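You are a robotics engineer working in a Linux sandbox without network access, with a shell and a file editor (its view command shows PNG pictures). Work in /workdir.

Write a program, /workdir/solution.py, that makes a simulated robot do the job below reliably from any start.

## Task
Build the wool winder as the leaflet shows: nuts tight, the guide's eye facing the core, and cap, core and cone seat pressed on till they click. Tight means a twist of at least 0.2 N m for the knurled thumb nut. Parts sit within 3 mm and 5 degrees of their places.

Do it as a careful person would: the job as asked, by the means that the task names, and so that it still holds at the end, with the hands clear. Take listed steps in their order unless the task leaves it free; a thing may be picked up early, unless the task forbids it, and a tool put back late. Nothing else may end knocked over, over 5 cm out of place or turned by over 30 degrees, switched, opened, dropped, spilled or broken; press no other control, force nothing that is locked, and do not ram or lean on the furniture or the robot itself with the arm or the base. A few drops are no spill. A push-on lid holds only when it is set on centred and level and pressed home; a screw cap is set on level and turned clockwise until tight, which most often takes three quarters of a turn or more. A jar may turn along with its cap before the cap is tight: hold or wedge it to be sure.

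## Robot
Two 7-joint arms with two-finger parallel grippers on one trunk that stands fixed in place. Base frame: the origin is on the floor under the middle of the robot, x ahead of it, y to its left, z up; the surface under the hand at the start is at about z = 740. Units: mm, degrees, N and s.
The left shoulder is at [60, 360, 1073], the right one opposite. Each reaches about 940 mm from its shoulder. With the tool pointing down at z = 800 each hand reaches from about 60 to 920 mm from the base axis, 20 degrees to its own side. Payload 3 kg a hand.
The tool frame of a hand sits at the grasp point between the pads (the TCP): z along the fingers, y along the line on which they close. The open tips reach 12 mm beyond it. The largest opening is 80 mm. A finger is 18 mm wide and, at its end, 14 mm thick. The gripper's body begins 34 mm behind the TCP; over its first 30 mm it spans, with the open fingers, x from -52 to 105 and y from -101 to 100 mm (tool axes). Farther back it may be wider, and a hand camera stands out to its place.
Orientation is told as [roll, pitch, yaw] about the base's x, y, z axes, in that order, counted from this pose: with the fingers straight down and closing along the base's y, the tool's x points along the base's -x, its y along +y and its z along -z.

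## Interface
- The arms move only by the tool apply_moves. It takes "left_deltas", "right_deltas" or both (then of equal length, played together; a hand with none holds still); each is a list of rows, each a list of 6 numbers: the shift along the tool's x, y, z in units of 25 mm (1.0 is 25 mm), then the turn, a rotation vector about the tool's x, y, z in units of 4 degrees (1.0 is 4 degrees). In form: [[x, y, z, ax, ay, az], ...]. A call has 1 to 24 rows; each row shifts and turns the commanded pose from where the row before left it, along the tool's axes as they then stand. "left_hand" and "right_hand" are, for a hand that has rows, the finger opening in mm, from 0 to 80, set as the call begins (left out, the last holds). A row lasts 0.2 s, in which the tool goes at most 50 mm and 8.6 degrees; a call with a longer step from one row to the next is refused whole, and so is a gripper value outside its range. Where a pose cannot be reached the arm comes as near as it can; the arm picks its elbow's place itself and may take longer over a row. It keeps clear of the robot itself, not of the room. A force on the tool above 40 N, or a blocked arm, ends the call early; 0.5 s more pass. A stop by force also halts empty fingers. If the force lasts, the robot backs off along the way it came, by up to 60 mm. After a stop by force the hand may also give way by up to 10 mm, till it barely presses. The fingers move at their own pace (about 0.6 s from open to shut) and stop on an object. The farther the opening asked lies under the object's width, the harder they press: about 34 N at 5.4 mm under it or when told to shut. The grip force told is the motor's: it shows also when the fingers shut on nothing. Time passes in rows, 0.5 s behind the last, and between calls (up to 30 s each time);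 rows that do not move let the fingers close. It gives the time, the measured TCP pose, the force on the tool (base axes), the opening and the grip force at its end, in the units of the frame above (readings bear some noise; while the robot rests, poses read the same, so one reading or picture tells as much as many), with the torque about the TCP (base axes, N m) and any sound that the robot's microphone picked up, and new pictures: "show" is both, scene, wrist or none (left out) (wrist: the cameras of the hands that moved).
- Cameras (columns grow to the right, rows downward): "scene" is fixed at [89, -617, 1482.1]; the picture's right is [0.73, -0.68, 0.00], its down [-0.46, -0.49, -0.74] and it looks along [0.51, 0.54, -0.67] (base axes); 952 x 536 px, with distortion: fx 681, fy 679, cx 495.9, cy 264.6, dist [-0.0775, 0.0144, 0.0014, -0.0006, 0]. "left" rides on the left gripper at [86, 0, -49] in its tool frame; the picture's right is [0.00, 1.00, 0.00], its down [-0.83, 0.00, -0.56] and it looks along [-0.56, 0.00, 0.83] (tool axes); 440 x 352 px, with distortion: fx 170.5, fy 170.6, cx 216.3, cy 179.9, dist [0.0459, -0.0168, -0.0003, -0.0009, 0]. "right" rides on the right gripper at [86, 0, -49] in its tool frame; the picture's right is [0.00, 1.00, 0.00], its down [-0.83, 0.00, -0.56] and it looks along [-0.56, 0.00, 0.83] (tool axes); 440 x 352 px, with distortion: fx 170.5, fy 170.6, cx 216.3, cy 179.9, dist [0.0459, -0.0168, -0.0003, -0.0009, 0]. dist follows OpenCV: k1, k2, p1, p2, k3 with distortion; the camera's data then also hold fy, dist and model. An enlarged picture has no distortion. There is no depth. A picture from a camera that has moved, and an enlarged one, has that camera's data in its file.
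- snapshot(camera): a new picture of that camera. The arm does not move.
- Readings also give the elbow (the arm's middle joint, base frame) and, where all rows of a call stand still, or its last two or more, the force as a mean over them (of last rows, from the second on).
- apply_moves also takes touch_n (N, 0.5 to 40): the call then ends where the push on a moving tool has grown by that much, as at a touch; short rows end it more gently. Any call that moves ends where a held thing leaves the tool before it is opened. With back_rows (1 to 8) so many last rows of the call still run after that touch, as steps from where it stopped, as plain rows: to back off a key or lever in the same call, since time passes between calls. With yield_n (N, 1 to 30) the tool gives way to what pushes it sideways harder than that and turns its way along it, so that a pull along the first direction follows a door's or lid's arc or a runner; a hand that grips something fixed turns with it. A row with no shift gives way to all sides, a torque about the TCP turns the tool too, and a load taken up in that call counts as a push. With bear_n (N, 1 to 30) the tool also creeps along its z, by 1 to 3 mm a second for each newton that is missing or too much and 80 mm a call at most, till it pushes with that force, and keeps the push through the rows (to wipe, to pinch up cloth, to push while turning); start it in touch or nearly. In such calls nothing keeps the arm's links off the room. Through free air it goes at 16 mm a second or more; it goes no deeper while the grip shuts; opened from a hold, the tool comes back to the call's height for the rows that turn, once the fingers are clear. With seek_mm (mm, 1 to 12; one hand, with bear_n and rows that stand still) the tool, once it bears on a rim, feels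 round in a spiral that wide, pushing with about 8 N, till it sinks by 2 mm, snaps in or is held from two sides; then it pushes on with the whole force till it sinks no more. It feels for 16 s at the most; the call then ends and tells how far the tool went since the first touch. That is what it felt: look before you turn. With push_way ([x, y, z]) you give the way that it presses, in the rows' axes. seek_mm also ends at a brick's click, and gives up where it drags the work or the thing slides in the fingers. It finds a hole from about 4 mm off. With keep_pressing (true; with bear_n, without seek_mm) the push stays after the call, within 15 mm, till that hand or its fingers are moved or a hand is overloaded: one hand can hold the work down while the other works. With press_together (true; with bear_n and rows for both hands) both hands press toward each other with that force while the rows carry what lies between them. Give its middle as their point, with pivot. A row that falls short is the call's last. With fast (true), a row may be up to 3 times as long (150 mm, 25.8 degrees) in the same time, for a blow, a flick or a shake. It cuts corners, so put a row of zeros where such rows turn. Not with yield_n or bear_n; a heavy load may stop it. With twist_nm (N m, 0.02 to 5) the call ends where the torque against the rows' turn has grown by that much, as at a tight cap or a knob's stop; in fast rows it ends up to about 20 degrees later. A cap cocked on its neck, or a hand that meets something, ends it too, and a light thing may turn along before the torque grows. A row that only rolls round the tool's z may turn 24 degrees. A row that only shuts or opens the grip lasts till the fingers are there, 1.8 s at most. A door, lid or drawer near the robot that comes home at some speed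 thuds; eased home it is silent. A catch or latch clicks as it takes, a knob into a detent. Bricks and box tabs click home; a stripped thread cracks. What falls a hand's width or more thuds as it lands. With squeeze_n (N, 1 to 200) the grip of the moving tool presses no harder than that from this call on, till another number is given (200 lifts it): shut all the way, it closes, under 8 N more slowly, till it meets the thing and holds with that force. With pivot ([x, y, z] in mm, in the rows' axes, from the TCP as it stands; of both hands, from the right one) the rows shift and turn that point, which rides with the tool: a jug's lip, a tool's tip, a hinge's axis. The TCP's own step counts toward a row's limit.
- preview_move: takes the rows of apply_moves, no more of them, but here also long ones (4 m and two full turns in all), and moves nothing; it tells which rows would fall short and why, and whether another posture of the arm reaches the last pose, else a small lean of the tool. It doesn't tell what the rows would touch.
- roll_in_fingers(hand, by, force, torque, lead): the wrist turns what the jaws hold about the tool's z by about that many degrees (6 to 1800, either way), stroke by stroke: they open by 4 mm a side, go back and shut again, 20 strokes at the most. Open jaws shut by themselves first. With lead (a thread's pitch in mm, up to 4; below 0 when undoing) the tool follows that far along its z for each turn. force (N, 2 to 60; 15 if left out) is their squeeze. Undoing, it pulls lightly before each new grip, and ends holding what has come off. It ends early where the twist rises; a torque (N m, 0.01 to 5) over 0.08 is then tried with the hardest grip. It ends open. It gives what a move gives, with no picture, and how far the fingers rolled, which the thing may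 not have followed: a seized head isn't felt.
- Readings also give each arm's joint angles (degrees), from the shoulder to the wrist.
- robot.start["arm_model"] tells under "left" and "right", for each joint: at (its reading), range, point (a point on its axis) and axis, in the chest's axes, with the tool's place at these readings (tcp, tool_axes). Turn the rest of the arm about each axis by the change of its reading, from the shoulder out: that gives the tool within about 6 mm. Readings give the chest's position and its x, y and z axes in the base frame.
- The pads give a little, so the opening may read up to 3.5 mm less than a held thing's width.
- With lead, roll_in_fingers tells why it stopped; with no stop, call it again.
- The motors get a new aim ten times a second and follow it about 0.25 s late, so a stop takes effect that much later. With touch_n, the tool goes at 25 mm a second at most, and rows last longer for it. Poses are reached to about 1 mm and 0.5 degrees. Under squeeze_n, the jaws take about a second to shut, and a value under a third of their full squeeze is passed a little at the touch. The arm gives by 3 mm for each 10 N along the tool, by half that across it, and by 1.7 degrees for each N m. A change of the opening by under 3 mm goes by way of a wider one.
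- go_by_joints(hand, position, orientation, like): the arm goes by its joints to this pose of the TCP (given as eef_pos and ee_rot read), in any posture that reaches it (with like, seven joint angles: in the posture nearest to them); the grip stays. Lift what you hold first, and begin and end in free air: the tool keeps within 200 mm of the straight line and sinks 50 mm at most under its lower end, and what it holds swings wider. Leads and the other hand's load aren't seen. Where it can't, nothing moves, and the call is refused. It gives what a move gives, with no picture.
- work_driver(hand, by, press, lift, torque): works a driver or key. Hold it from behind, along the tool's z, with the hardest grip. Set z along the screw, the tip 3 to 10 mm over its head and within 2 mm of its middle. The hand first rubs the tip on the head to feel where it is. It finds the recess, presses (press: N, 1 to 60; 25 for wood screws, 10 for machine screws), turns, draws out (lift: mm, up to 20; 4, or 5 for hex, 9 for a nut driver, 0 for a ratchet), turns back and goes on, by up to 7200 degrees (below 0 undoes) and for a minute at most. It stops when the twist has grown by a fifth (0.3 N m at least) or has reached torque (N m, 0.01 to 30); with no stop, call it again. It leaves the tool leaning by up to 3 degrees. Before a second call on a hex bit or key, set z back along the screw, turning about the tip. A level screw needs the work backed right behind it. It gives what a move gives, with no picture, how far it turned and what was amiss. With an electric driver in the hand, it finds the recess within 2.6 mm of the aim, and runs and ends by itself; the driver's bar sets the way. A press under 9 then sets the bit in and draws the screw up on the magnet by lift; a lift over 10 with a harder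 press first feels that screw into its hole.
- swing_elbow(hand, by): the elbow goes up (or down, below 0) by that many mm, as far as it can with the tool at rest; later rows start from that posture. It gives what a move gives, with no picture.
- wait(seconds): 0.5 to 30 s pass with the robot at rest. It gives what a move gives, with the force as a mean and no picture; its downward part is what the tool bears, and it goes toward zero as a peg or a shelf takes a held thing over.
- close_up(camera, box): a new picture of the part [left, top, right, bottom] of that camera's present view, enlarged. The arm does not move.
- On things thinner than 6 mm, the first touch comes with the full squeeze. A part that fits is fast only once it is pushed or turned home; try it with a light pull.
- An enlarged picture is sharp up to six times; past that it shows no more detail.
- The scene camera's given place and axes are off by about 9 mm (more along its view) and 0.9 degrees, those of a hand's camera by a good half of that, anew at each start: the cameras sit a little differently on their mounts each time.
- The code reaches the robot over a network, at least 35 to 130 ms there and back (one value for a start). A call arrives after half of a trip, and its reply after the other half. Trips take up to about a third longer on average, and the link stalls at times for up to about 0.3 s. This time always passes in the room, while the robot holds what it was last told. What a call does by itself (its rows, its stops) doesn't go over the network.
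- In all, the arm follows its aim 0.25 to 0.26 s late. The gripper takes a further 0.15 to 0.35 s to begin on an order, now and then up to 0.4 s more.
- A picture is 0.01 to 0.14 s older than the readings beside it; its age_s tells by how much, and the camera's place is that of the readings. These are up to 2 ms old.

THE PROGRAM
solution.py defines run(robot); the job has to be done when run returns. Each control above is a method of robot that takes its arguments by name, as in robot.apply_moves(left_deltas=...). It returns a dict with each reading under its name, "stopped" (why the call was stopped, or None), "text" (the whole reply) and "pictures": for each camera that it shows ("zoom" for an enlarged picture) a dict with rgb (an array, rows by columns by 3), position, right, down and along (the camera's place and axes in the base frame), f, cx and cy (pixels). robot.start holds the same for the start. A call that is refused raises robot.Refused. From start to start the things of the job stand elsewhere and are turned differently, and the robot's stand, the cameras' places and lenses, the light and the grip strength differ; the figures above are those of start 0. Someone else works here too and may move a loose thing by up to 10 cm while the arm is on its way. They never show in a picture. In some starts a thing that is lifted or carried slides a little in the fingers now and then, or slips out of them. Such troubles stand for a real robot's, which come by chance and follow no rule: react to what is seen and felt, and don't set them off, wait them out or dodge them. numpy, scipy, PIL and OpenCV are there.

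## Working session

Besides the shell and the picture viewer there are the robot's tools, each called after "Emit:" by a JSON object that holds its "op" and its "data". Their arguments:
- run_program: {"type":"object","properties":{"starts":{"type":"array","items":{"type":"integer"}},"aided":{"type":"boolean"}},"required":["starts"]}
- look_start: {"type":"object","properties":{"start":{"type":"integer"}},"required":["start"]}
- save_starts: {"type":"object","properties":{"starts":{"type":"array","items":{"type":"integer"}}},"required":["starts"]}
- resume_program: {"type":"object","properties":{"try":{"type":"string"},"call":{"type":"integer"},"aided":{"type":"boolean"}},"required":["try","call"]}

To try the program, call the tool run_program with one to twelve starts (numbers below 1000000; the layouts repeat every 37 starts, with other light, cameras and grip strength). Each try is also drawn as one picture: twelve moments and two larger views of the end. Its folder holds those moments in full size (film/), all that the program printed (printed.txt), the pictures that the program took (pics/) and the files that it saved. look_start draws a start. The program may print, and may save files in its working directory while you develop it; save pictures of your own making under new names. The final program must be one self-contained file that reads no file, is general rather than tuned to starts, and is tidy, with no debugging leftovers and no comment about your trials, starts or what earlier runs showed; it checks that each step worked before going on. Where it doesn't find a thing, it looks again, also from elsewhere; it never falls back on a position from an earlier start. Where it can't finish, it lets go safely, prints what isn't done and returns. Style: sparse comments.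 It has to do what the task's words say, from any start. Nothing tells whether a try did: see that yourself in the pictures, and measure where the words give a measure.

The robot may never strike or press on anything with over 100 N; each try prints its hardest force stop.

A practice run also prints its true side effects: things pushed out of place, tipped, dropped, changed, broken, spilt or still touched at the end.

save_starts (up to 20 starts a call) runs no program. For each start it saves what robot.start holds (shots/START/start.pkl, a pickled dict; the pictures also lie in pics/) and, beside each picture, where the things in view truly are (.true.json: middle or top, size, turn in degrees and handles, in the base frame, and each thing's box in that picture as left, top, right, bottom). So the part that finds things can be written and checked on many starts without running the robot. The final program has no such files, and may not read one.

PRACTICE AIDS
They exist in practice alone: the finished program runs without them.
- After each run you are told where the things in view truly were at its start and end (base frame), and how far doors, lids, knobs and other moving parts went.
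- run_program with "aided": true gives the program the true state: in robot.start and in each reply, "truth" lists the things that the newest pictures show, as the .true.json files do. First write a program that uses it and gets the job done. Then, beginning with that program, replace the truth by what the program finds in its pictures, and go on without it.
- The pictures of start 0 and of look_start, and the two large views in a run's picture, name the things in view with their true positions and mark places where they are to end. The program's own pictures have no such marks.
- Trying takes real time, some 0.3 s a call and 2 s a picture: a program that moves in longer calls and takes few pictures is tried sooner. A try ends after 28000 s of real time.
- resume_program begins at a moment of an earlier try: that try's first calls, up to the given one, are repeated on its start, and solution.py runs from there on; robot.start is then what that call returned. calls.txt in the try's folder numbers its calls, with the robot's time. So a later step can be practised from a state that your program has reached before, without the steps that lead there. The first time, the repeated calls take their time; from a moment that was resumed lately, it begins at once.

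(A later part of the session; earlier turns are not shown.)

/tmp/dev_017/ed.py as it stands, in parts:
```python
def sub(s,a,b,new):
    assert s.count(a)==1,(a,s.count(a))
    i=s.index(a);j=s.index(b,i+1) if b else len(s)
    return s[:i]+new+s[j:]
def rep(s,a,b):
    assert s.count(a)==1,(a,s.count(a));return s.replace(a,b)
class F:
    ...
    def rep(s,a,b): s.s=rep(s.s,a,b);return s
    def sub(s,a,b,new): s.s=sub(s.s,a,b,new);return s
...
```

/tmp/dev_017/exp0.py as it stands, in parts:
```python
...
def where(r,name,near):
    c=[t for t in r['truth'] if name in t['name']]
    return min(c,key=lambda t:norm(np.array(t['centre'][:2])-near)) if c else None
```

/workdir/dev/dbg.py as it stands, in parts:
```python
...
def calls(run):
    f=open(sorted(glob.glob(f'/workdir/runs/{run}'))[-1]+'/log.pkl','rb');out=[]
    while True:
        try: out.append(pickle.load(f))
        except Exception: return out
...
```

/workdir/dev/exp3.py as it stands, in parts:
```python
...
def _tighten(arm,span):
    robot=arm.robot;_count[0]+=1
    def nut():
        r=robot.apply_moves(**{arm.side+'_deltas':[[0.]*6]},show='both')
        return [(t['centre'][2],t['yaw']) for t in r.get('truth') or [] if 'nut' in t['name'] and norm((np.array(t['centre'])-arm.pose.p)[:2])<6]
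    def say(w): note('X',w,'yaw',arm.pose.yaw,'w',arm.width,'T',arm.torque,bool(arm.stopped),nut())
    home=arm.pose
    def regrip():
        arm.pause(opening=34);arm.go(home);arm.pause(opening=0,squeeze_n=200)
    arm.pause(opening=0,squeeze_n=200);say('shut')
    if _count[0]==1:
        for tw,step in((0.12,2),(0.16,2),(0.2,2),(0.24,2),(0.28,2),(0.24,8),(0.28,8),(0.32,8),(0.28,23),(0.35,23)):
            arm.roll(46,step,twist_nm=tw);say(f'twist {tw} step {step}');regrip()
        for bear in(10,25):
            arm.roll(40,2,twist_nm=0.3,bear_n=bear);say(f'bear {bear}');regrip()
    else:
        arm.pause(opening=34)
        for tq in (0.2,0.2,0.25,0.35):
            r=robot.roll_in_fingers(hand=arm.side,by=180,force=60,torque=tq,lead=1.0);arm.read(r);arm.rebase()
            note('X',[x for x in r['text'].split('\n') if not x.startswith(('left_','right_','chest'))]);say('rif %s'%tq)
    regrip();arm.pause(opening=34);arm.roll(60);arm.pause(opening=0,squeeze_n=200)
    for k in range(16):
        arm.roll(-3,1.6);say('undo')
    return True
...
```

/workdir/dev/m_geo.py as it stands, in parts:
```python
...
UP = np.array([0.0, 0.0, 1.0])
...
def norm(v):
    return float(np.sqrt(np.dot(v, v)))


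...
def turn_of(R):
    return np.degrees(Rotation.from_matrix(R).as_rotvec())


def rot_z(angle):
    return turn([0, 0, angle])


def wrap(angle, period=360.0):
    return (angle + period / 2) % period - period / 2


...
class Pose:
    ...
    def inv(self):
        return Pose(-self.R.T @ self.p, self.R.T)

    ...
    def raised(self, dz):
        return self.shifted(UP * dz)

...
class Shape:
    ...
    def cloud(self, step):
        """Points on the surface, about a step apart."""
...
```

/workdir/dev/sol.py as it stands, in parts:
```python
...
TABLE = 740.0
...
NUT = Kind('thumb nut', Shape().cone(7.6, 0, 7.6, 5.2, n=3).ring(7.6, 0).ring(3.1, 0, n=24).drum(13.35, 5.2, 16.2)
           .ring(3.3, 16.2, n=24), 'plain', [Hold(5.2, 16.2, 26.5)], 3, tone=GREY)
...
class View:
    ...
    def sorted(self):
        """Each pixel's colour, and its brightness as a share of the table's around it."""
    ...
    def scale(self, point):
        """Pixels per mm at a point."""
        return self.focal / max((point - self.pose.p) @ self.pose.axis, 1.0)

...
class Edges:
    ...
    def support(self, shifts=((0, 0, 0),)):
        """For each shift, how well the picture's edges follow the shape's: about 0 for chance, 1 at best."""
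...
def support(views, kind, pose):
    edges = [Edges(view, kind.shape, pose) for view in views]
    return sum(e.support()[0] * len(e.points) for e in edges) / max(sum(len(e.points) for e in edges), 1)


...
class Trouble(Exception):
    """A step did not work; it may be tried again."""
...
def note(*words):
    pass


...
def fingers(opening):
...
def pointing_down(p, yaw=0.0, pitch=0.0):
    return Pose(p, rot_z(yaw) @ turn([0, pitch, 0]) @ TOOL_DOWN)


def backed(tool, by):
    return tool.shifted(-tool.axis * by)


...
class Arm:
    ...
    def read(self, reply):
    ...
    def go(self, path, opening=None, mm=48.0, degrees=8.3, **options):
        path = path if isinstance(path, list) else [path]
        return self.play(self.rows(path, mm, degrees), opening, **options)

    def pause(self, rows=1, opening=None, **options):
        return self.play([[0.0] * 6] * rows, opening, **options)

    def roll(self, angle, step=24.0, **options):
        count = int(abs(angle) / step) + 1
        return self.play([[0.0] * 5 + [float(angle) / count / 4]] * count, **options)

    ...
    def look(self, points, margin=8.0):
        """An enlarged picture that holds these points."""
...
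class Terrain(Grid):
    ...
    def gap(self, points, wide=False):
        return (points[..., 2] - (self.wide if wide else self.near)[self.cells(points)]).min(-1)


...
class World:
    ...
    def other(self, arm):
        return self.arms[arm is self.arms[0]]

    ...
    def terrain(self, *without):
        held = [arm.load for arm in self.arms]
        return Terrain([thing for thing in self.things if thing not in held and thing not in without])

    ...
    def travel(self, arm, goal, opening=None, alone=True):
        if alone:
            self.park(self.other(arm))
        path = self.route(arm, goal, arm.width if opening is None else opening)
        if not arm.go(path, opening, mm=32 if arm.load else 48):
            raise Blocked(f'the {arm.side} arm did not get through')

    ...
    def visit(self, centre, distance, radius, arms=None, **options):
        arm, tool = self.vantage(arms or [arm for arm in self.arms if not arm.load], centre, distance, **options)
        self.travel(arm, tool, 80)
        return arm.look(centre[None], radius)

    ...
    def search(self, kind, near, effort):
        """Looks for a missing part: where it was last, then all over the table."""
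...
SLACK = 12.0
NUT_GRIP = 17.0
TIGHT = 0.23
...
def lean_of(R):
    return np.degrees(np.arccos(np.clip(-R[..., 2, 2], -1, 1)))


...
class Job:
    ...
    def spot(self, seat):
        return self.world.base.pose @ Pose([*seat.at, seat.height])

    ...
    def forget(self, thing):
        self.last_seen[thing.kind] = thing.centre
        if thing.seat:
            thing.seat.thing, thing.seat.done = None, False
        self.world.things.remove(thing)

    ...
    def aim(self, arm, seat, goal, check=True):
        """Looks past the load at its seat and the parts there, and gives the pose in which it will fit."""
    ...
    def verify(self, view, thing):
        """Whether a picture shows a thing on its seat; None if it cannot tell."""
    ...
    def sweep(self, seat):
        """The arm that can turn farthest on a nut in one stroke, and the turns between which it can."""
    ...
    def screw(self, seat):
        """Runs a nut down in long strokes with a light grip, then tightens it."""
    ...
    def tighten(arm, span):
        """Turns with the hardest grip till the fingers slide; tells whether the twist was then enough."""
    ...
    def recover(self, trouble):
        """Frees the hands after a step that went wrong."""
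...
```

```bash
cd /workdir/dev; export OMP_NUM_THREADS=1 OPENBLAS_NUM_THREADS=1; grep -n -A14 "== fit orange" ../runs/019_start6/notes.txt | cut -c1-200 | head -30; python show.py 019_start6 70 80 left yellow 2>&1 | cut -c1-220 | head -30; python show.py 019_start6 70 80 right yellow 2>&1 | cut -c1-220 | head -30; cat pics.py; cat show.py
```

```text
19:[63 118s] == fit orange gear
20-[65 121s] examine orange gear ((orange gear 0.69)) [ 0.63 -0.02 -0.  ]
21-[65 121s] grasp left orange gear tcp in part [-0. -0. 30.] lean 16.0 roll (679.04 -12.7) q7 2.3
22-[68 125s]   shut 21.2 error [-2.4  -0.03 -0.1 ] force [-0.7  0.  -0.6]
23-[70 128s]   load (0.56 0.48) [ 0.1 -0.6 -1.1] [-0.14  0.34  0.32]
24-[70 128s]   base shift True [-0.32  0.61  0.  ]
25-[70 128s]   verify yellow gear 0.74 [-0.2  -0.23  0.24] turn -0.02
26-[74 131s]   lowered 41.89 force [-0.2  0.   0.3] off [-0.45  0.69]
27-[75 135s]   sought 0.6 force [0.6 0.2 0.5] off [-0.51  0.51] clock: 135.3
28-[78 138s]   verify orange gear 0.66 [ 0.43 -0.32  0.41] turn 11.73
29-[78 138s] == fit spacer
30-[80 141s] examine spacer ((spacer 0.81) (axle cap 0.49) (tension spring 0.26)) [ 0.74 -0.1  -0.07]
31-[80 141s] grasp left spacer tcp in part [ 0.  0. 22.] lean 0.0 roll (414.02 -49.56) q7 -26.6
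32-[83 146s]   shut 15.0 error [ 1.64  1.33 -0.39] force [-0.7 -0.4  0.9]
33-[85 148s]   load (0.8 0.74) [-0.18  0.01 -0.54] [-0.24  1.11 -0.  ]
70 pic
71 {'left': 2} [668.7   3.5 830.5] [-0.7, -16.4, -29.5] w 21.2 q [ 10  42  20 101 -29  23  19] [([672.0, 40.0, 765.0], 0)] []
72 {'left': 1} [670.3   3.9 829.3] [-0.1, -16.3, -29.1] w 21.2 q [ 11  42  19 101 -29  23  20] [([672.0, 40.0, 765.0], 0)] []
73 {'left': 1} [670.6   5.1 829.9] [-0.1, -16.4, -29.7] w 21.2 q [ 11  42  19 101 -29  23  19] [([672.0, 40.0, 765.0], 0)] []
74 {'left': 13, 'touch_n': 7.0} [670.3   5.1 824.9] [-0.2, -16.3, -29.6] w 21.2 q [ 11  43  19 101 -29  23  19] [([672.0, 40.0, 765.0], 0)] ["stopped in row 3 (left hand): the force on the tool changed by as much as was 
75 {'left': 2, 'bear_n': 10, 'seek_mm': 4, 'push_way': [0.28139400790713476, 0.003971956788967322, 0.9595840952585792]} [670.    5.  783.6] [-0.1, -16.8, -29.6] w 21.2 q [ 13  47  16  99 -31  19  21] [([672.0, 40.0, 765.
76 {'left': 1, 'left_hand': 33.2} [670.2   5.  783.6] [-0.1, -16.8, -29.6] w 33.0 q [ 13  47  16  99 -31  19  21] [([672.0, 40.0, 765.0], 0)] []
77 {'left': 3} [659.5  11.4 823.6] [-0.1, -16.8, -29.6] w 33.0 q [ 11  41  18 104 -29  20  20] [([672.0, 40.0, 775.0], 0)] []
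78 pic
79 {'left': 10, 'left_hand': 50.0} [499.2 148.8 804.1] [0.0, 0.1, -75.0] w 50.3 q [-10  24  31 137 -31  24 -26] [([672.0, 40.0, 775.0], 0)] []
80 pic
70 pic
71 {'left': 2} [ 430.6 -480.3 1031.2] [0.0, -0.1, 0.0] w 80.2 q [-52 -29  33 150  19  56 -33] [([672.0, 40.0, 765.0], 0)] []
72 {'left': 1} [ 430.6 -480.4 1031.3] [-0.1, -0.1, 0.0] w 80.2 q [-52 -29  33 150  19  56 -33] [([672.0, 40.0, 765.0], 0)] []
73 {'left': 1} [ 430.6 -480.3 1031.3] [-0.1, -0.1, 0.0] w 80.2 q [-52 -29  33 150  19  56 -33] [([672.0, 40.0, 765.0], 0)] []
74 {'left': 13, 'touch_n': 7.0} [ 430.6 -480.3 1031.3] [-0.1, -0.1, 0.0] w 80.2 q [-52 -29  33 150  19  56 -33] [([672.0, 40.0, 765.0], 0)] ["stopped in row 3 (left hand): the force on the tool changed by as much as was 
75 {'left': 2, 'bear_n': 10, 'seek_mm': 4, 'push_way': [0.28139400790713476, 0.003971956788967322, 0.9595840952585792]} [ 430.6 -480.3 1031.3] [-0.1, -0.1, 0.0] w 80.2 q [-52 -29  33 150  19  56 -33] [([672.0, 40.0, 765.
76 {'left': 1, 'left_hand': 33.2} [ 430.6 -480.3 1031.3] [-0.1, -0.1, 0.0] w 80.2 q [-52 -29  33 150  19  56 -33] [([672.0, 40.0, 765.0], 0)] []
77 {'left': 3} [ 430.7 -480.2 1031.3] [0.0, -0.1, 0.0] w 80.2 q [-52 -29  33 150  19  56 -33] [([672.0, 40.0, 775.0], 0)] []
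78 pic
79 {'left': 10, 'left_hand': 50.0} [ 430.4 -480.5 1031.3] [-0.1, -0.1, 0.0] w 80.2 q [-52 -29  33 150  19  56 -33] [([672.0, 40.0, 775.0], 0)] []
80 pic
"pics.py run call call ... -> /tmp/a.png"
from dbg import *
L=calls(sys.argv[1]);ims=[]
idx=[]
for a in sys.argv[2:]:
    lo,_,hi=a.partition('-');idx+=[i for i in range(int(lo),int(hi or lo)+1) if L[i][0]=='close_up']
for i in idx:
    im=cv2.resize(opened(L[i][2])['pictures']['zoom']['rgb'][...,::-1],(330,264),interpolation=cv2.INTER_AREA).copy()
    cv2.putText(im,str(i),(4,18),0,.6,(0,255,255),2);ims.append(im)
while len(ims)%5 and len(ims)>5: ims.append(ims[0]*0)
cv2.imwrite('/tmp/a.png',np.vstack([np.hstack(ims[i:i+5]) for i in range(0,len(ims),5)]))
"show.py run a b side [truth word]"
from dbg import *
run,a,b,s=sys.argv[1],int(sys.argv[2]),int(sys.argv[3]),sys.argv[4];word=sys.argv[5] if len(sys.argv)>5 else None
L=calls(run)
for i in range(a,b+1):
    n,k,r=L[i]
    if n=='close_up':print(i,'pic');continue
    ex=[x[:170] for x in r['text'].split('\n') if any(w in x for w in('reach','stopped','short','heard','on the row','seek','felt','sank'))]
    kk={x.replace('_deltas',''):(len(y) if 'deltas' in x else y) for x,y in k.items() if x not in('like','orientation')}
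    if n=='preview_move':print(i,'preview',kk,ex);continue
    p=np.array(r[s+'_eef_pos'])
    t=sorted([t for t in r.get('truth') or [] if word and word in t['name']],key=lambda t:norm(p-t['centre']))[:1]
    print(i,kk,p,r[s+'_ee_rot'],'w',r[s+'_gripper_width'],'q',np.array(r[s+'_joint angles']).astype(int),[(x['centre'],x['tilt']) for x in t],ex)
```

```bash
cd /workdir/dev; export OMP_NUM_THREADS=1 OPENBLAS_NUM_THREADS=1; grep -A32 "== fit gear cover" ../runs/019_start6/notes.txt | cut -c1-170 | head -50; ls ../runs/019_start6/state_*; python pics.py 019_start6 111-150; cat srch.py
```

```text
[104 178s] == fit gear cover
[106 183s] examine gear cover ((gear cover 0.93)) [-1.68  1.52  0.08]
[106 183s] grasp left gear cover tcp in part [48.  0. 10.] lean 0.0 roll (671.89 -80.11) q7 -68.3
[109 188s]   shut 51.5 error [-0.28  0.95  1.67] force [-0.4  0.2 -0.5]
[111 191s]   load (0.79 0.76) [0.73 0.02 3.87] [ 0.01 -0.69  0.09]
[111 191s]   base shift True [0.46 0.52 0.  ]
[111 191s]   verify white gear 0.69 [0.87 0.22 0.01] turn 24.15
[111 191s]   verify yellow gear 0.05 [ 0.08  0.04 -0.07] turn 1.44
[111 191s]   verify orange gear 0.46 [ 0.18 -0.36  0.49] turn -5.87
[111 191s]   verify spacer 0.75 [ 1.1   1.19 -0.08] turn -0.0
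[112 193s] TROUBLE Slipped('the gear cover left the fingers') ((left [628.1  53.8 843.4] stopped in row 3 (left hand): the held thing left the tool; the commanded pose is
[112 193s] == fit gear cover
[112 193s] search gear cover 0
[131 217s] search gear cover 1
[145 229s] search gear cover 2
[159 245s] TROUBLE Trouble('the gear cover could not be taken') ((left [ 431.2  479.5 1029.2] None) (right [ 430.1 -479.6 1030.6] None))
[159 245s] == fit gear cover
[159 245s] search gear cover 0
[167 265s] study ((gear cover 0.1)) [625.43 122.08 767.52] [-0.62  0.28  0.74]
[167 265s] TROUBLE Trouble('the gear cover could not be taken') ((left [739.  265.6 914.1] None) (right [ 430.1 -479.6 1030.6] None))
[167 265s] == fit gear cover
[167 265s] search gear cover 0
[169 271s] TROUBLE Trouble('the gear cover could not be taken') ((left [639.  223.9 886.6] None) (right [ 430.1 -479.6 1030.6] None))
[169 271s] == fit gear cover
[169 271s] search gear cover 0
[187 298s] search gear cover 1
[201 313s] search gear cover 2
[215 328s] search gear cover 3
[234 356s] study ((gear cover 0.09)) [619.75  99.45 844.57] [0.25 0.63 0.73]
[234 356s] TROUBLE Trouble('the gear cover could not be taken') ((left [ 428.4  477.7 1032.4] None) (right [ 590.2   89.3 1030.6] None))
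[234 356s] == fit gear cover
[234 356s] search gear cover 0
[236 361s] TROUBLE Trouble('the gear cover could not be taken') ((left [ 428.4  477.7 1032.4] None) (right [612.9 139.6 886.4] None))
[236 361s] == fit gear cover
[236 361s] search gear cover 0
[255 385s] search gear cover 1
[269 397s] TROUBLE Trouble('the gear cover could not be taken') ((left [ 431.4  480.9 1030.2] None) (right [ 433.5 -479.7 1031.6] None))
[269 397s] == fit gear cover
[269 397s] search gear cover 0
[271 403s] TROUBLE Trouble('the gear cover could not be taken') ((left [ 431.4  480.9 1030.2] None) (right [638.2 -24.2 883.3] None))
[272 408s] == fit gear cover
[272 408s] search gear cover 0
[279 423s] study ((gear cover 0.17)) [628.16 -90.27 826.61] [-0.08  0.18  0.98]
[279 423s] TROUBLE Trouble('the gear cover could not be taken') ((left [ 430.2  481.4 1028.1] None) (right [ 657.4 -248.7  938.2] None))
[279 423s] == fit gear cover
[279 423s] search gear cover 0
[297 444s] search gear cover 1
[311 455s] search gear cover 2
[325 469s] TROUBLE Trouble('the gear cover could not be taken') ((left [ 430.4  478.9 1030. ] None) (right [ 429.9 -479.2 1031.9] None))
[325 469s] == fit gear cover
../runs/019_start6/state_104.pkl
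../runs/019_start6/state_112.pkl
../runs/019_start6/state_159.pkl
../runs/019_start6/state_167.pkl
../runs/019_start6/state_169.pkl
../runs/019_start6/state_234.pkl
../runs/019_start6/state_236.pkl
../runs/019_start6/state_269.pkl
../runs/019_start6/state_271.pkl
../runs/019_start6/state_272.pkl
../runs/019_start6/state_279.pkl
../runs/019_start6/state_325.pkl
../runs/019_start6/state_332.pkl
../runs/019_start6/state_35.pkl
../runs/019_start6/state_369.pkl
../runs/019_start6/state_402.pkl
../runs/019_start6/state_50.pkl
../runs/019_start6/state_63.pkl
../runs/019_start6/state_78.pkl
../runs/019_start6/state_91.pkl
"srch.py run state kindname pic pic..: sightings in these pictures"
from dbg import *
def view_at(j,L,i):
    a=j.world.arms[L[i][1]['camera']=='right'];m=i
    while L[m][0] not in('apply_moves','go_by_joints'):m-=1
    load,a.load=a.load,None;a.read(L[m][2]);a.load=load
    return View(opened(L[i][2])['pictures']['zoom'],a.camera,(fingers(round(a.width)),a.pose))
if __name__=='__main__':
    run,n=sys.argv[1],int(sys.argv[2]);j=job_at(run,n);w=j.world;L=calls(run)
    kinds=[k for k in PARTS if w.lacks(k)];print([k.name for k in kinds])
    V=[view_at(j,L,int(i)) for i in sys.argv[3:]]
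    for vs in (V[:1],V):
        t0=time.time()
        for t in w.sightings(vs,kinds,True)[:7]: print(len(vs),t.kind.name,t.centre,t.pose.axis,np.round(t.scores[t.kind],2),'overlap %.2f'%t.blob.overlap(t.kind,t.pose),[o.kind.name for o in w.parts() if o.accounts_for(t)])
        print(round(time.time()-t0,1),'s')
```

View /tmp/a.png

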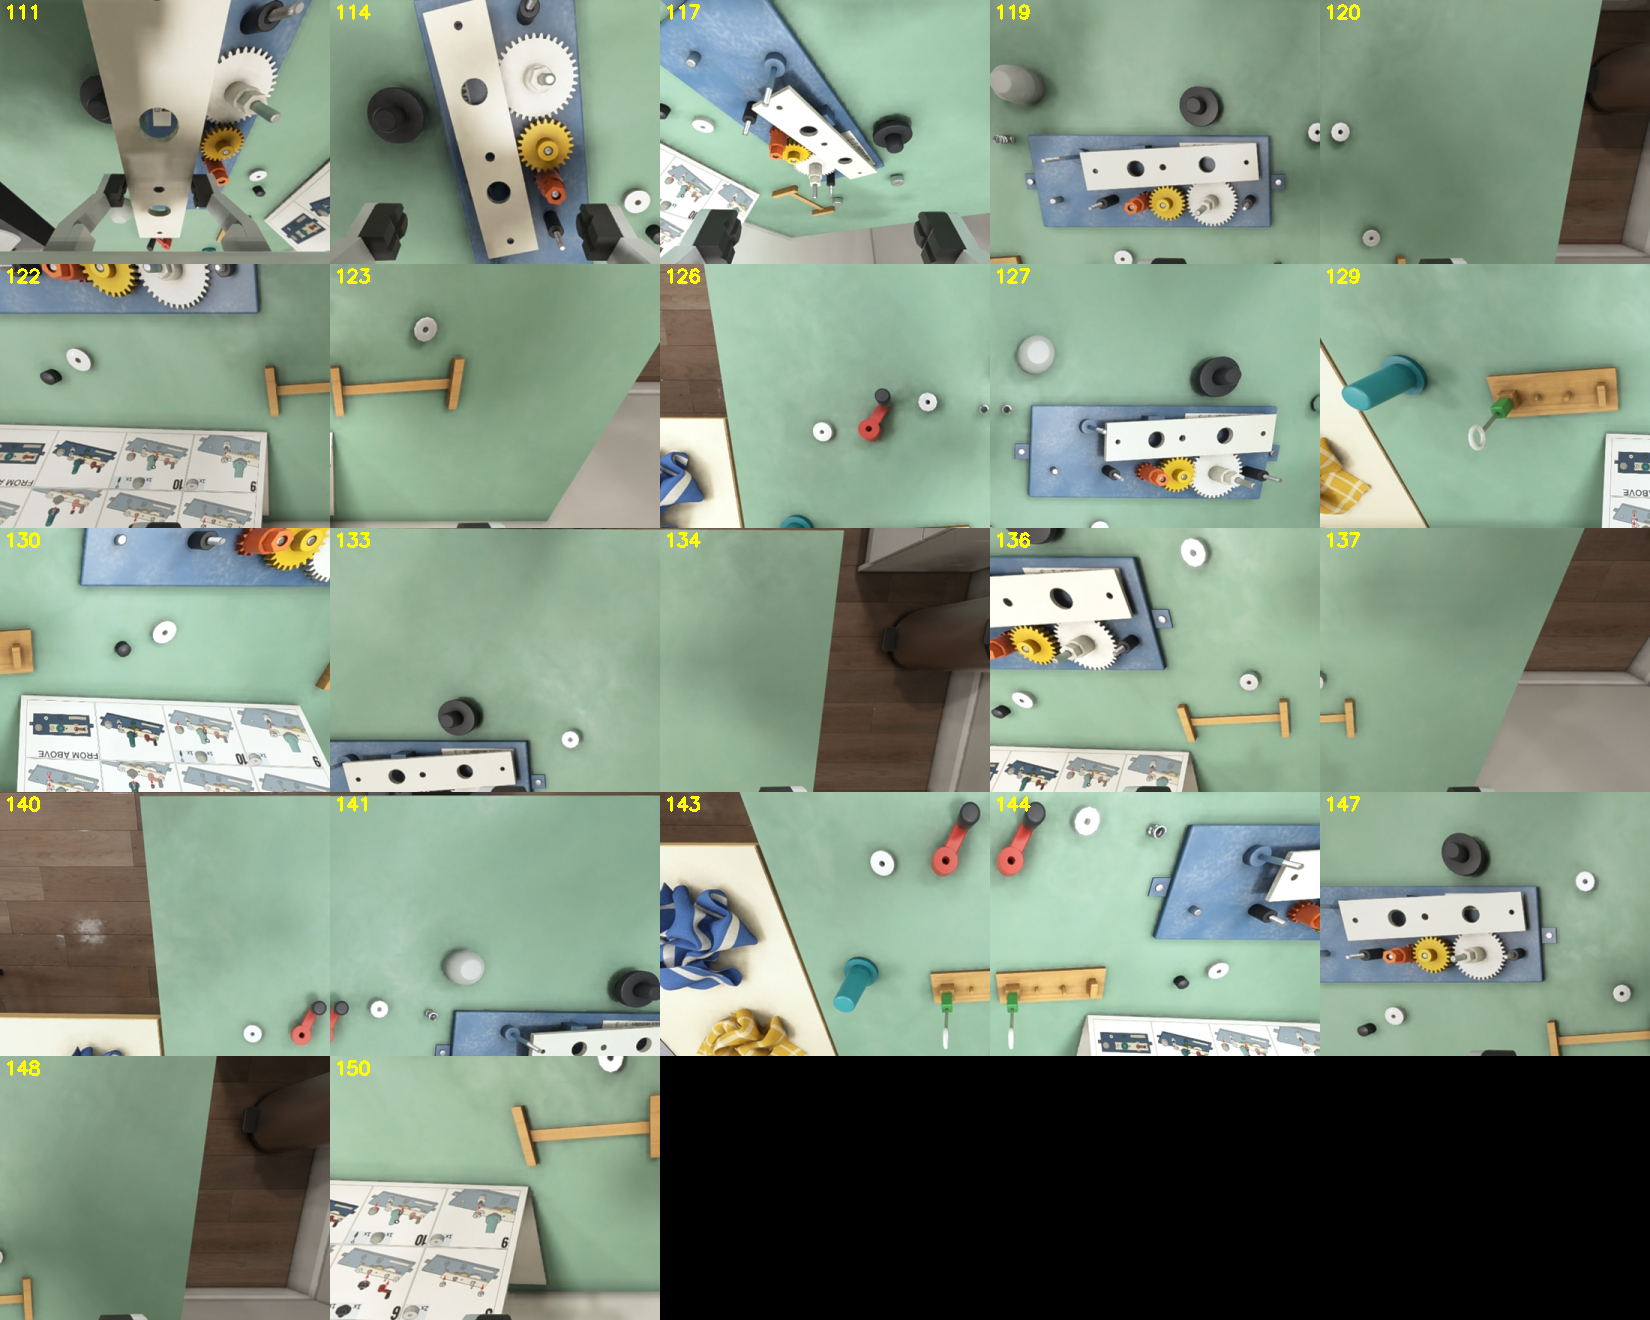

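```bash
cd /workdir/runs; python - <<'E'
import glob,re,collections
D=collections.defaultdict(list)
for f in sorted(glob.glob('01[5-9]_*/notes.txt')):
    cur=None;lowered=False
    for l in open(f):
        m=re.search(r'== (\w+) (.*)',l)
        if m: cur=m.group(2).strip();lowered=False
        if 'lowered' in l: lowered=True
        m=re.search(r'verify (.*?) (-?[\d.]+) \[',l)
        if m: D[(m.group(1),'after' if lowered and cur==m.group(1) else 'in '+cur)].append((float(m.group(2)),f[:f.index('/')].replace('_start','/')))
for k,v in sorted(D.items()):
    v.sort();print(k,len(v),'med',v[len(v)//2][0],[f'{a}@{b}' for a,b in v[:5] if a<0.5])
E
grep -A22 "== fit tension spring" 019_start38/notes.txt | cut -c1-150 | head -40
```

```text
('axle cap', 'after') 15 med 0.63 []
('cone seat', 'after') 13 med 0.66 []
('core', 'after') 15 med 0.74 []
('crank', 'after') 15 med 0.7 []
('crank', 'in axle cap') 15 med 0.6 []
('gear cover', 'after') 17 med 0.82 []
('gear cover', 'in thumb nut') 8 med 0.83 []
('orange gear', 'after') 18 med 0.74 []
('orange gear', 'in gear cover') 16 med 0.52 ['0.44@019/8', '0.46@019/6', '0.46@019/7', '0.46@019/9', '0.47@019/11']
('orange gear', 'in platter') 15 med 0.77 []
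('orange gear', 'in spacer') 2 med 0.77 []
('orange gear', 'in thumb nut') 3 med 0.76 []
('platter', 'after') 15 med 0.69 []
('platter', 'in core') 21 med 0.7 ['0.44@017/3']
('spacer', 'after') 40 med 0.62 ['0.45@019/8', '0.46@019/6', '0.48@017/3', '0.49@019/10']
('spacer', 'in gear cover') 15 med 0.81 []
('tension disc', 'after') 31 med 0.88 []
('tension disc', 'in tension disc') 16 med 0.93 []
('tension disc', 'in tension spring') 28 med 0.83 []
('tension disc', 'in thumb nut') 26 med 0.82 []
('tension spring', 'after') 18 med 0.53 ['0.0@019/38', '0.02@017/12', '0.08@017/12', '0.09@017/12', '0.22@017/12']
('tension spring', 'in thumb nut') 13 med 0.57 ['0.14@019/38', '0.34@017/14', '0.47@018/5']
('thumb nut', 'after') 45 med 0.7 []
('thumb nut', 'in thumb nut') 3 med 0.78 []
('white gear', 'after') 18 med 0.8 []
('white gear', 'in crank') 15 med 0.56 ['0.32@019/38', '0.44@017/0']
('white gear', 'in gear cover') 16 med 0.72 []
('white gear', 'in spacer') 2 med 0.82 []
('white gear', 'in thumb nut') 2 med 0.68 []
('white gear', 'in yellow gear') 18 med 0.87 []
('yarn guide', 'after') 26 med 0.59 ['0.47@017/0']
('yellow gear', 'after') 18 med 0.77 []
('yellow gear', 'in gear cover') 16 med 0.38 ['0.05@019/6', '0.29@018/4', '0.3@019/49', '0.32@019/10', '0.32@019/9']
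('yellow gear', 'in orange gear') 17 med 0.81 []
('yellow gear', 'in spacer') 2 med 0.83 []
('yellow gear', 'in thumb nut') 1 med 0.28 ['0.28@015/15']
[376 696s] == fit tension spring
[378 700s] examine tension spring ((spacer 0.25) (axle cap 0.26) (tension spring 0.52)) [0.87 0.05 0.01]
[378 700s] grasp right tension spring tcp in part [ 0.  0. 16.] lean 0.0 roll (518.35 -155.51) q7 -139.6
[381 705s]   shut 12.6 error [-0.2   0.22 -1.52] force [ 0.3 -0.8  0. ]
[383 708s]   load (0.32 0.35) [ 4.05 -0.04 -3.84] [ 0.01 24.42 -0.  ]
[383 708s]   base shift True [ 0.65 -0.22  0.  ]
[383 708s]   verify tension disc 0.85 [-0.35  0.3   0.07] turn -0.0
[383 708s]   verify tension disc 0.87 [ 0.13 -0.59  0.57] turn 0.0
[387 713s]   lowered 32.47 force [-2.6 -0.4  1.2] off [-1.33  0.42]
[388 718s]   sought 3.66 force [-0.5  0.3  2.7] off [-6.88 -0.58] clock: 717.5
[389 719s]   lowered 3.66 force [-0.3 -0.8  0.3] off [-6.88 -0.58]
[390 730s]   sought -7.31 force [-0.8 -0.3  1.4] off [-16.26   0.63] clock: 730.5
[393 733s]   verify tension spring 0.0 [-0.32  0.55 -0.33] turn 0.0
[395 736s]   verify tension spring 0.26 [-0.17  1.53 -0.02] turn -0.0
[397 743s] == fit thumb nut
[399 746s] examine thumb nut ((thumb nut 0.78)) [-0.22  0.03  0.01]
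[399 746s] grasp left thumb nut tcp in part [ 0.   0.  15.2] lean 0.0 roll (536.85 -23.13) q7 -33.1
[402 750s]   shut 26.0 error [-0.89 -0.26  0.8 ] force [-0.6 -1.1 -0.3]
[404 756s]   load (0.71 0.65) [1.05 0.18 0.13] [-0.    0.53 -0.  ]
[404 756s]   base shift True [ 0.09  1.03 -0.  ]
[404 756s]   verify tension disc 0.6 [-0.25  0.63  0.13] turn 0.0
[404 756s]   verify tension disc 0.87 [0.33 1.34 0.15] turn 0.0
[404 756s]   verify tension spring 0.14 [-1.18 -1.32  0.13] turn 0.0
```

```bash
cd /workdir/dev; cat ed.py; cat > e1.py <<'E'
from ed import F
with F('job') as f:
    f.rep("TIGHT = 0.23\n", "TIGHT = (0.3, 0.23)\n")
    f.rep("PATIENCE = 14\n", "SURE, LIKELY, DOUBTFUL = 0.45, 0.35, 0.27\nPATIENCE = 14\n")
    f.rep("""        gap = self.terrain.gap(points @ R[easy].transpose(0, 2, 1) + p[easy, None])
        cost[easy] += np.where(gap > 0.9, np.maximum(3 - gap, 0) / 3, np.inf)
""", """        gap, roomy = (self.terrain.gap(x @ R[easy].transpose(0, 2, 1) + p[easy, None])
                      for x in (points, tips + np.sign(tips) * [4, 4, 0]))
        cost[easy] += np.where(gap > 0.9, np.maximum(3 - gap, 0) / 3 + 0.8 * (roomy < 0), np.inf)
""")
    f.rep("fits.append((support([view], kind, found) - 0.06 * len(fits), found))",
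          "toll = len(fits) * (0.06 + 0.005 * norm(turn_of(found.R @ pose.R.T)))\n            fits.append((support([view], kind, found) - toll, found))")
    f.rep("""        arm.pause(opening=arm.held_width + SLACK)
        arm.go(backed(arm.pose, back), mm=20)
""", """        arm.pause(opening=arm.held_width + SLACK)
        above = arm.pose.raised(12 * (lean_of(arm.pose.R) < 35))
        arm.go([above, backed(above, back + above.inv(arm.pose.p)[2] * -1)], mm=16)
""".replace("back + above.inv(arm.pose.p)[2] * -1", "back - above.inv(arm.pose.p)[2]"))
    f.rep("if check and self.verify(view, other.thing) is False]", "if check and (self.verify(view, other.thing) or 1) < DOUBTFUL]")
    f.rep('"""Whether a picture shows a thing on its seat; None if it cannot tell."""', '"""How well a picture shows a thing on its seat; None if it cannot tell."""')
    f.rep("fit = support([view], kind, pose)\n        note('  verify'", "fit = support([view], kind, pose) / kind.clarity\n        note('  verify'")
    f.rep("""        if fit > 0.35 * kind.clarity:
            thing.pose = Pose(thing.pose.p, rot_z(pose.yaw - thing.pose.yaw) @ thing.pose.R)
        return fit > 0.35 * kind.clarity
""", """        if fit > LIKELY:
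            thing.pose = Pose(thing.pose.p, rot_z(pose.yaw - thing.pose.yaw) @ thing.pose.R)
        return fit
""")
    f.rep("""            if left < depth:
                return
            if left > before - 1.5:""", """            if norm((thing.centre - goal(kind.middle))[:2]) > 5.8:
                break
            if left < depth:
                return
            if left > before - 1.5:""")
    f.rep("if not self.verify(arm.look(thing.corners), thing):", "if (self.verify(arm.look(thing.corners), thing) or 0) < SURE:")
    f.sub("            verdicts, own = [self.verify", "    def read_socket", """            fits, own = [self.verify(view, thing) for view in views if view.scale(thing.centre) > 2.5], []
            while max(fits := list(filter(None, fits)), default=0) < SURE and len(own) < (3 if fits else 1):
                own.append(self.world.visit(thing.centre, 160, 60, seen_from=own, pitches=(20, 35, 0), thing=thing))
                fits.append(self.verify(own[-1], thing))
            views += own
            if fits and max(fits) < SURE and np.mean(fits) < LIKELY:
                self.forget(thing)
                raise Trouble(f'the {thing.kind.name} is not on its seat')

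""")
    f.sub("    def screw(self, seat):", "    def recover(", '''    def screw(self, seat):
        """Runs a nut down in long strokes with a light grip, and tries it with the hardest where it gets stiff."""
        thing, (arm, yaw, span) = seat.thing, self.sweep(seat)
        note('screw', arm.side, yaw, span, thing.pose.p - self.spot(seat).p)
        width, home, strokes = NUT.holds[0].width, self.spot(seat), int(3400 / span)

        def turn_back():
            turned = wrap(yaw - arm.pose.yaw + 10) + 170
            thing.pose = thing.pose.raised(-min(turned / 360, thing.pose.p[2] - home.p[2]))
            note('  stroke', turned, 'z', arm.pose.p[2] - TABLE - NUT_GRIP, 'w', arm.width, arm.force, arm.torque, arm.stopped)
            arm.pause(opening=width + 7)
            arm.roll(-turned)
            arm.go(pointing_down(thing.pose.p + UP * NUT_GRIP, yaw))

        self.world.travel(arm, pointing_down(thing.pose.p + UP * (NUT_GRIP + 25), yaw), width + SLACK)
        arm.go(arm.aim.raised(-25), mm=5, touch_n=10)
        for stroke in range(strokes):
            arm.pause(opening=0, squeeze_n=12)
            arm.go(arm.aim.raised(-span / 360))
            running = arm.roll(span, twist_nm=0.1)
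            turn_back()
            for torque in TIGHT * (not running or stroke == strokes - 1):
                if arm.tighten(min(span, 100), torque):
                    arm.go(backed(arm.pose, 42), mm=20)
                    thing.pose, seat.done = home, True
                    return
                turn_back()
        raise Trouble('the nut is not tight yet')

''')
with F('arm') as f:
    f.rep("    def rebase(self):", '''    def tighten(self, angle, torque):
        """Turns a nut by an angle at most, with the hardest grip; tells whether the twist rose to this torque."""
        self.read(self.robot.roll_in_fingers(hand=self.side, by=int(angle), force=60, torque=torque, lead=1.0))
        note('  tighten', torque, [x for x in self.text.split('\\n') if x.startswith(('fingers', 'stopped', 'heard'))])
        self.rebase()
        return 'torque asked' in (self.stopped or '')

    def rebase(self):''')
    f.rep("FINGER_CLOUD = fingers(0).cloud(4.5)", "FINGER_CLOUD = np.r_[fingers(0).cloud(4.5), fingers(0).corners]")
E
python e1.py; grep -n "def yaw" -A4 m_geo.py; grep -n "def wrap" -A3 m_geo.py; grep -n "def cloud" -A16 m_geo.py; grep -n "def patch" -A10 m_geo.py; grep -n "TOOL_DOWN =" m_geo.py; python - <<'E'
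from dbg import *
L=calls('021_start7')
for n,k,r in L:
    if n=='roll_in_fingers': print(repr(r['stopped']), r['text'][:0], [x for x in r if not x.startswith(('left','right'))])
print(pointing_down([0,0,0],30).yaw)
E
```

```text
def sub(s,a,b,new):
    assert s.count(a)==1,(a,s.count(a))
    i=s.index(a);j=s.index(b,i+1) if b else len(s)
    return s[:i]+new+s[j:]
def rep(s,a,b):
    assert s.count(a)==1,(a,s.count(a));return s.replace(a,b)
class F:
    def __init__(s,n): s.n=f'/workdir/dev/m_{n}.py';s.s=open(s.n).read()
    def rep(s,a,b): s.s=rep(s.s,a,b);return s
    def sub(s,a,b,new): s.s=sub(s.s,a,b,new);return s
    def __enter__(s): return s
    def __exit__(s,e,*a):
        if e is None: open(s.n,'w').write(s.s)
81:    def yaw(self):
82-        return heading(self.R[:, 0])
83-
84-    def shifted(self, d):
85-        return Pose(self.p + d, self.R)
41:def wrap(angle, period=360.0):
42-    return (angle + period / 2) % period - period / 2
43-
44-
217:    def cloud(self, step):
218-        """Points on the surface, about a step apart."""
219-        points = []
220-        for piece in self.pieces:
221-            low, high = np.split(piece, 2)
222-            for a, b, c, d in zip(low, np.roll(low, -1, 0), high, np.roll(high, -1, 0)):
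223-                for face in ((a, b, c, d), (a, b, low.mean(0), low.mean(0)), (c, d, high.mean(0), high.mean(0))):
224-                    points.append(patch(*face, step))
225-        return thinned(np.vstack(points), 0.6 * step)
109:def patch(a, b, c, d, step):
110-    across = np.linspace(0, 1, int(max(norm(b - a), norm(d - c)) / step) + 2)[:, None]
111-    along = np.linspace(0, 1, int(max(norm(c - a), norm(d - b)) / step) + 2)[:, None, None]
112-    return ((a + across * (b - a)) * (1 - along) + (c + across * (d - c)) * along).reshape(-1, 3)
113-
114-
115-def thinned(points, cell):
116-    return points[np.unique(np.round(points / cell) @ [1, 1e4, 1e8], return_index=True)[1]]
117-
118-
119-class Shape:
14:TOOL_DOWN = np.diag([-1.0, 1.0, -1.0])
'the twist at the wrist rose to the torque asked for'  ['stopped', 'text', 'clock', 'chest position', 'chest axes', 'stops so far', 'fingers rolled', 'strokes', 'truth', 'pictures']
'the twist at the wrist rose to the torque asked for'  ['stopped', 'text', 'clock', 'chest position', 'chest axes', 'stops so far', 'fingers rolled', 'strokes', 'truth', 'pictures']
'the twist at the wrist rose to the torque asked for'  ['stopped', 'text', 'clock', 'chest position', 'chest axes', 'stops so far', 'fingers rolled', 'strokes', 'truth', 'pictures']
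None  ['stopped', 'text', 'clock', 'chest position', 'chest axes', 'stops so far', 'fingers rolled', 'strokes', 'truth', 'pictures']
-150.0
```

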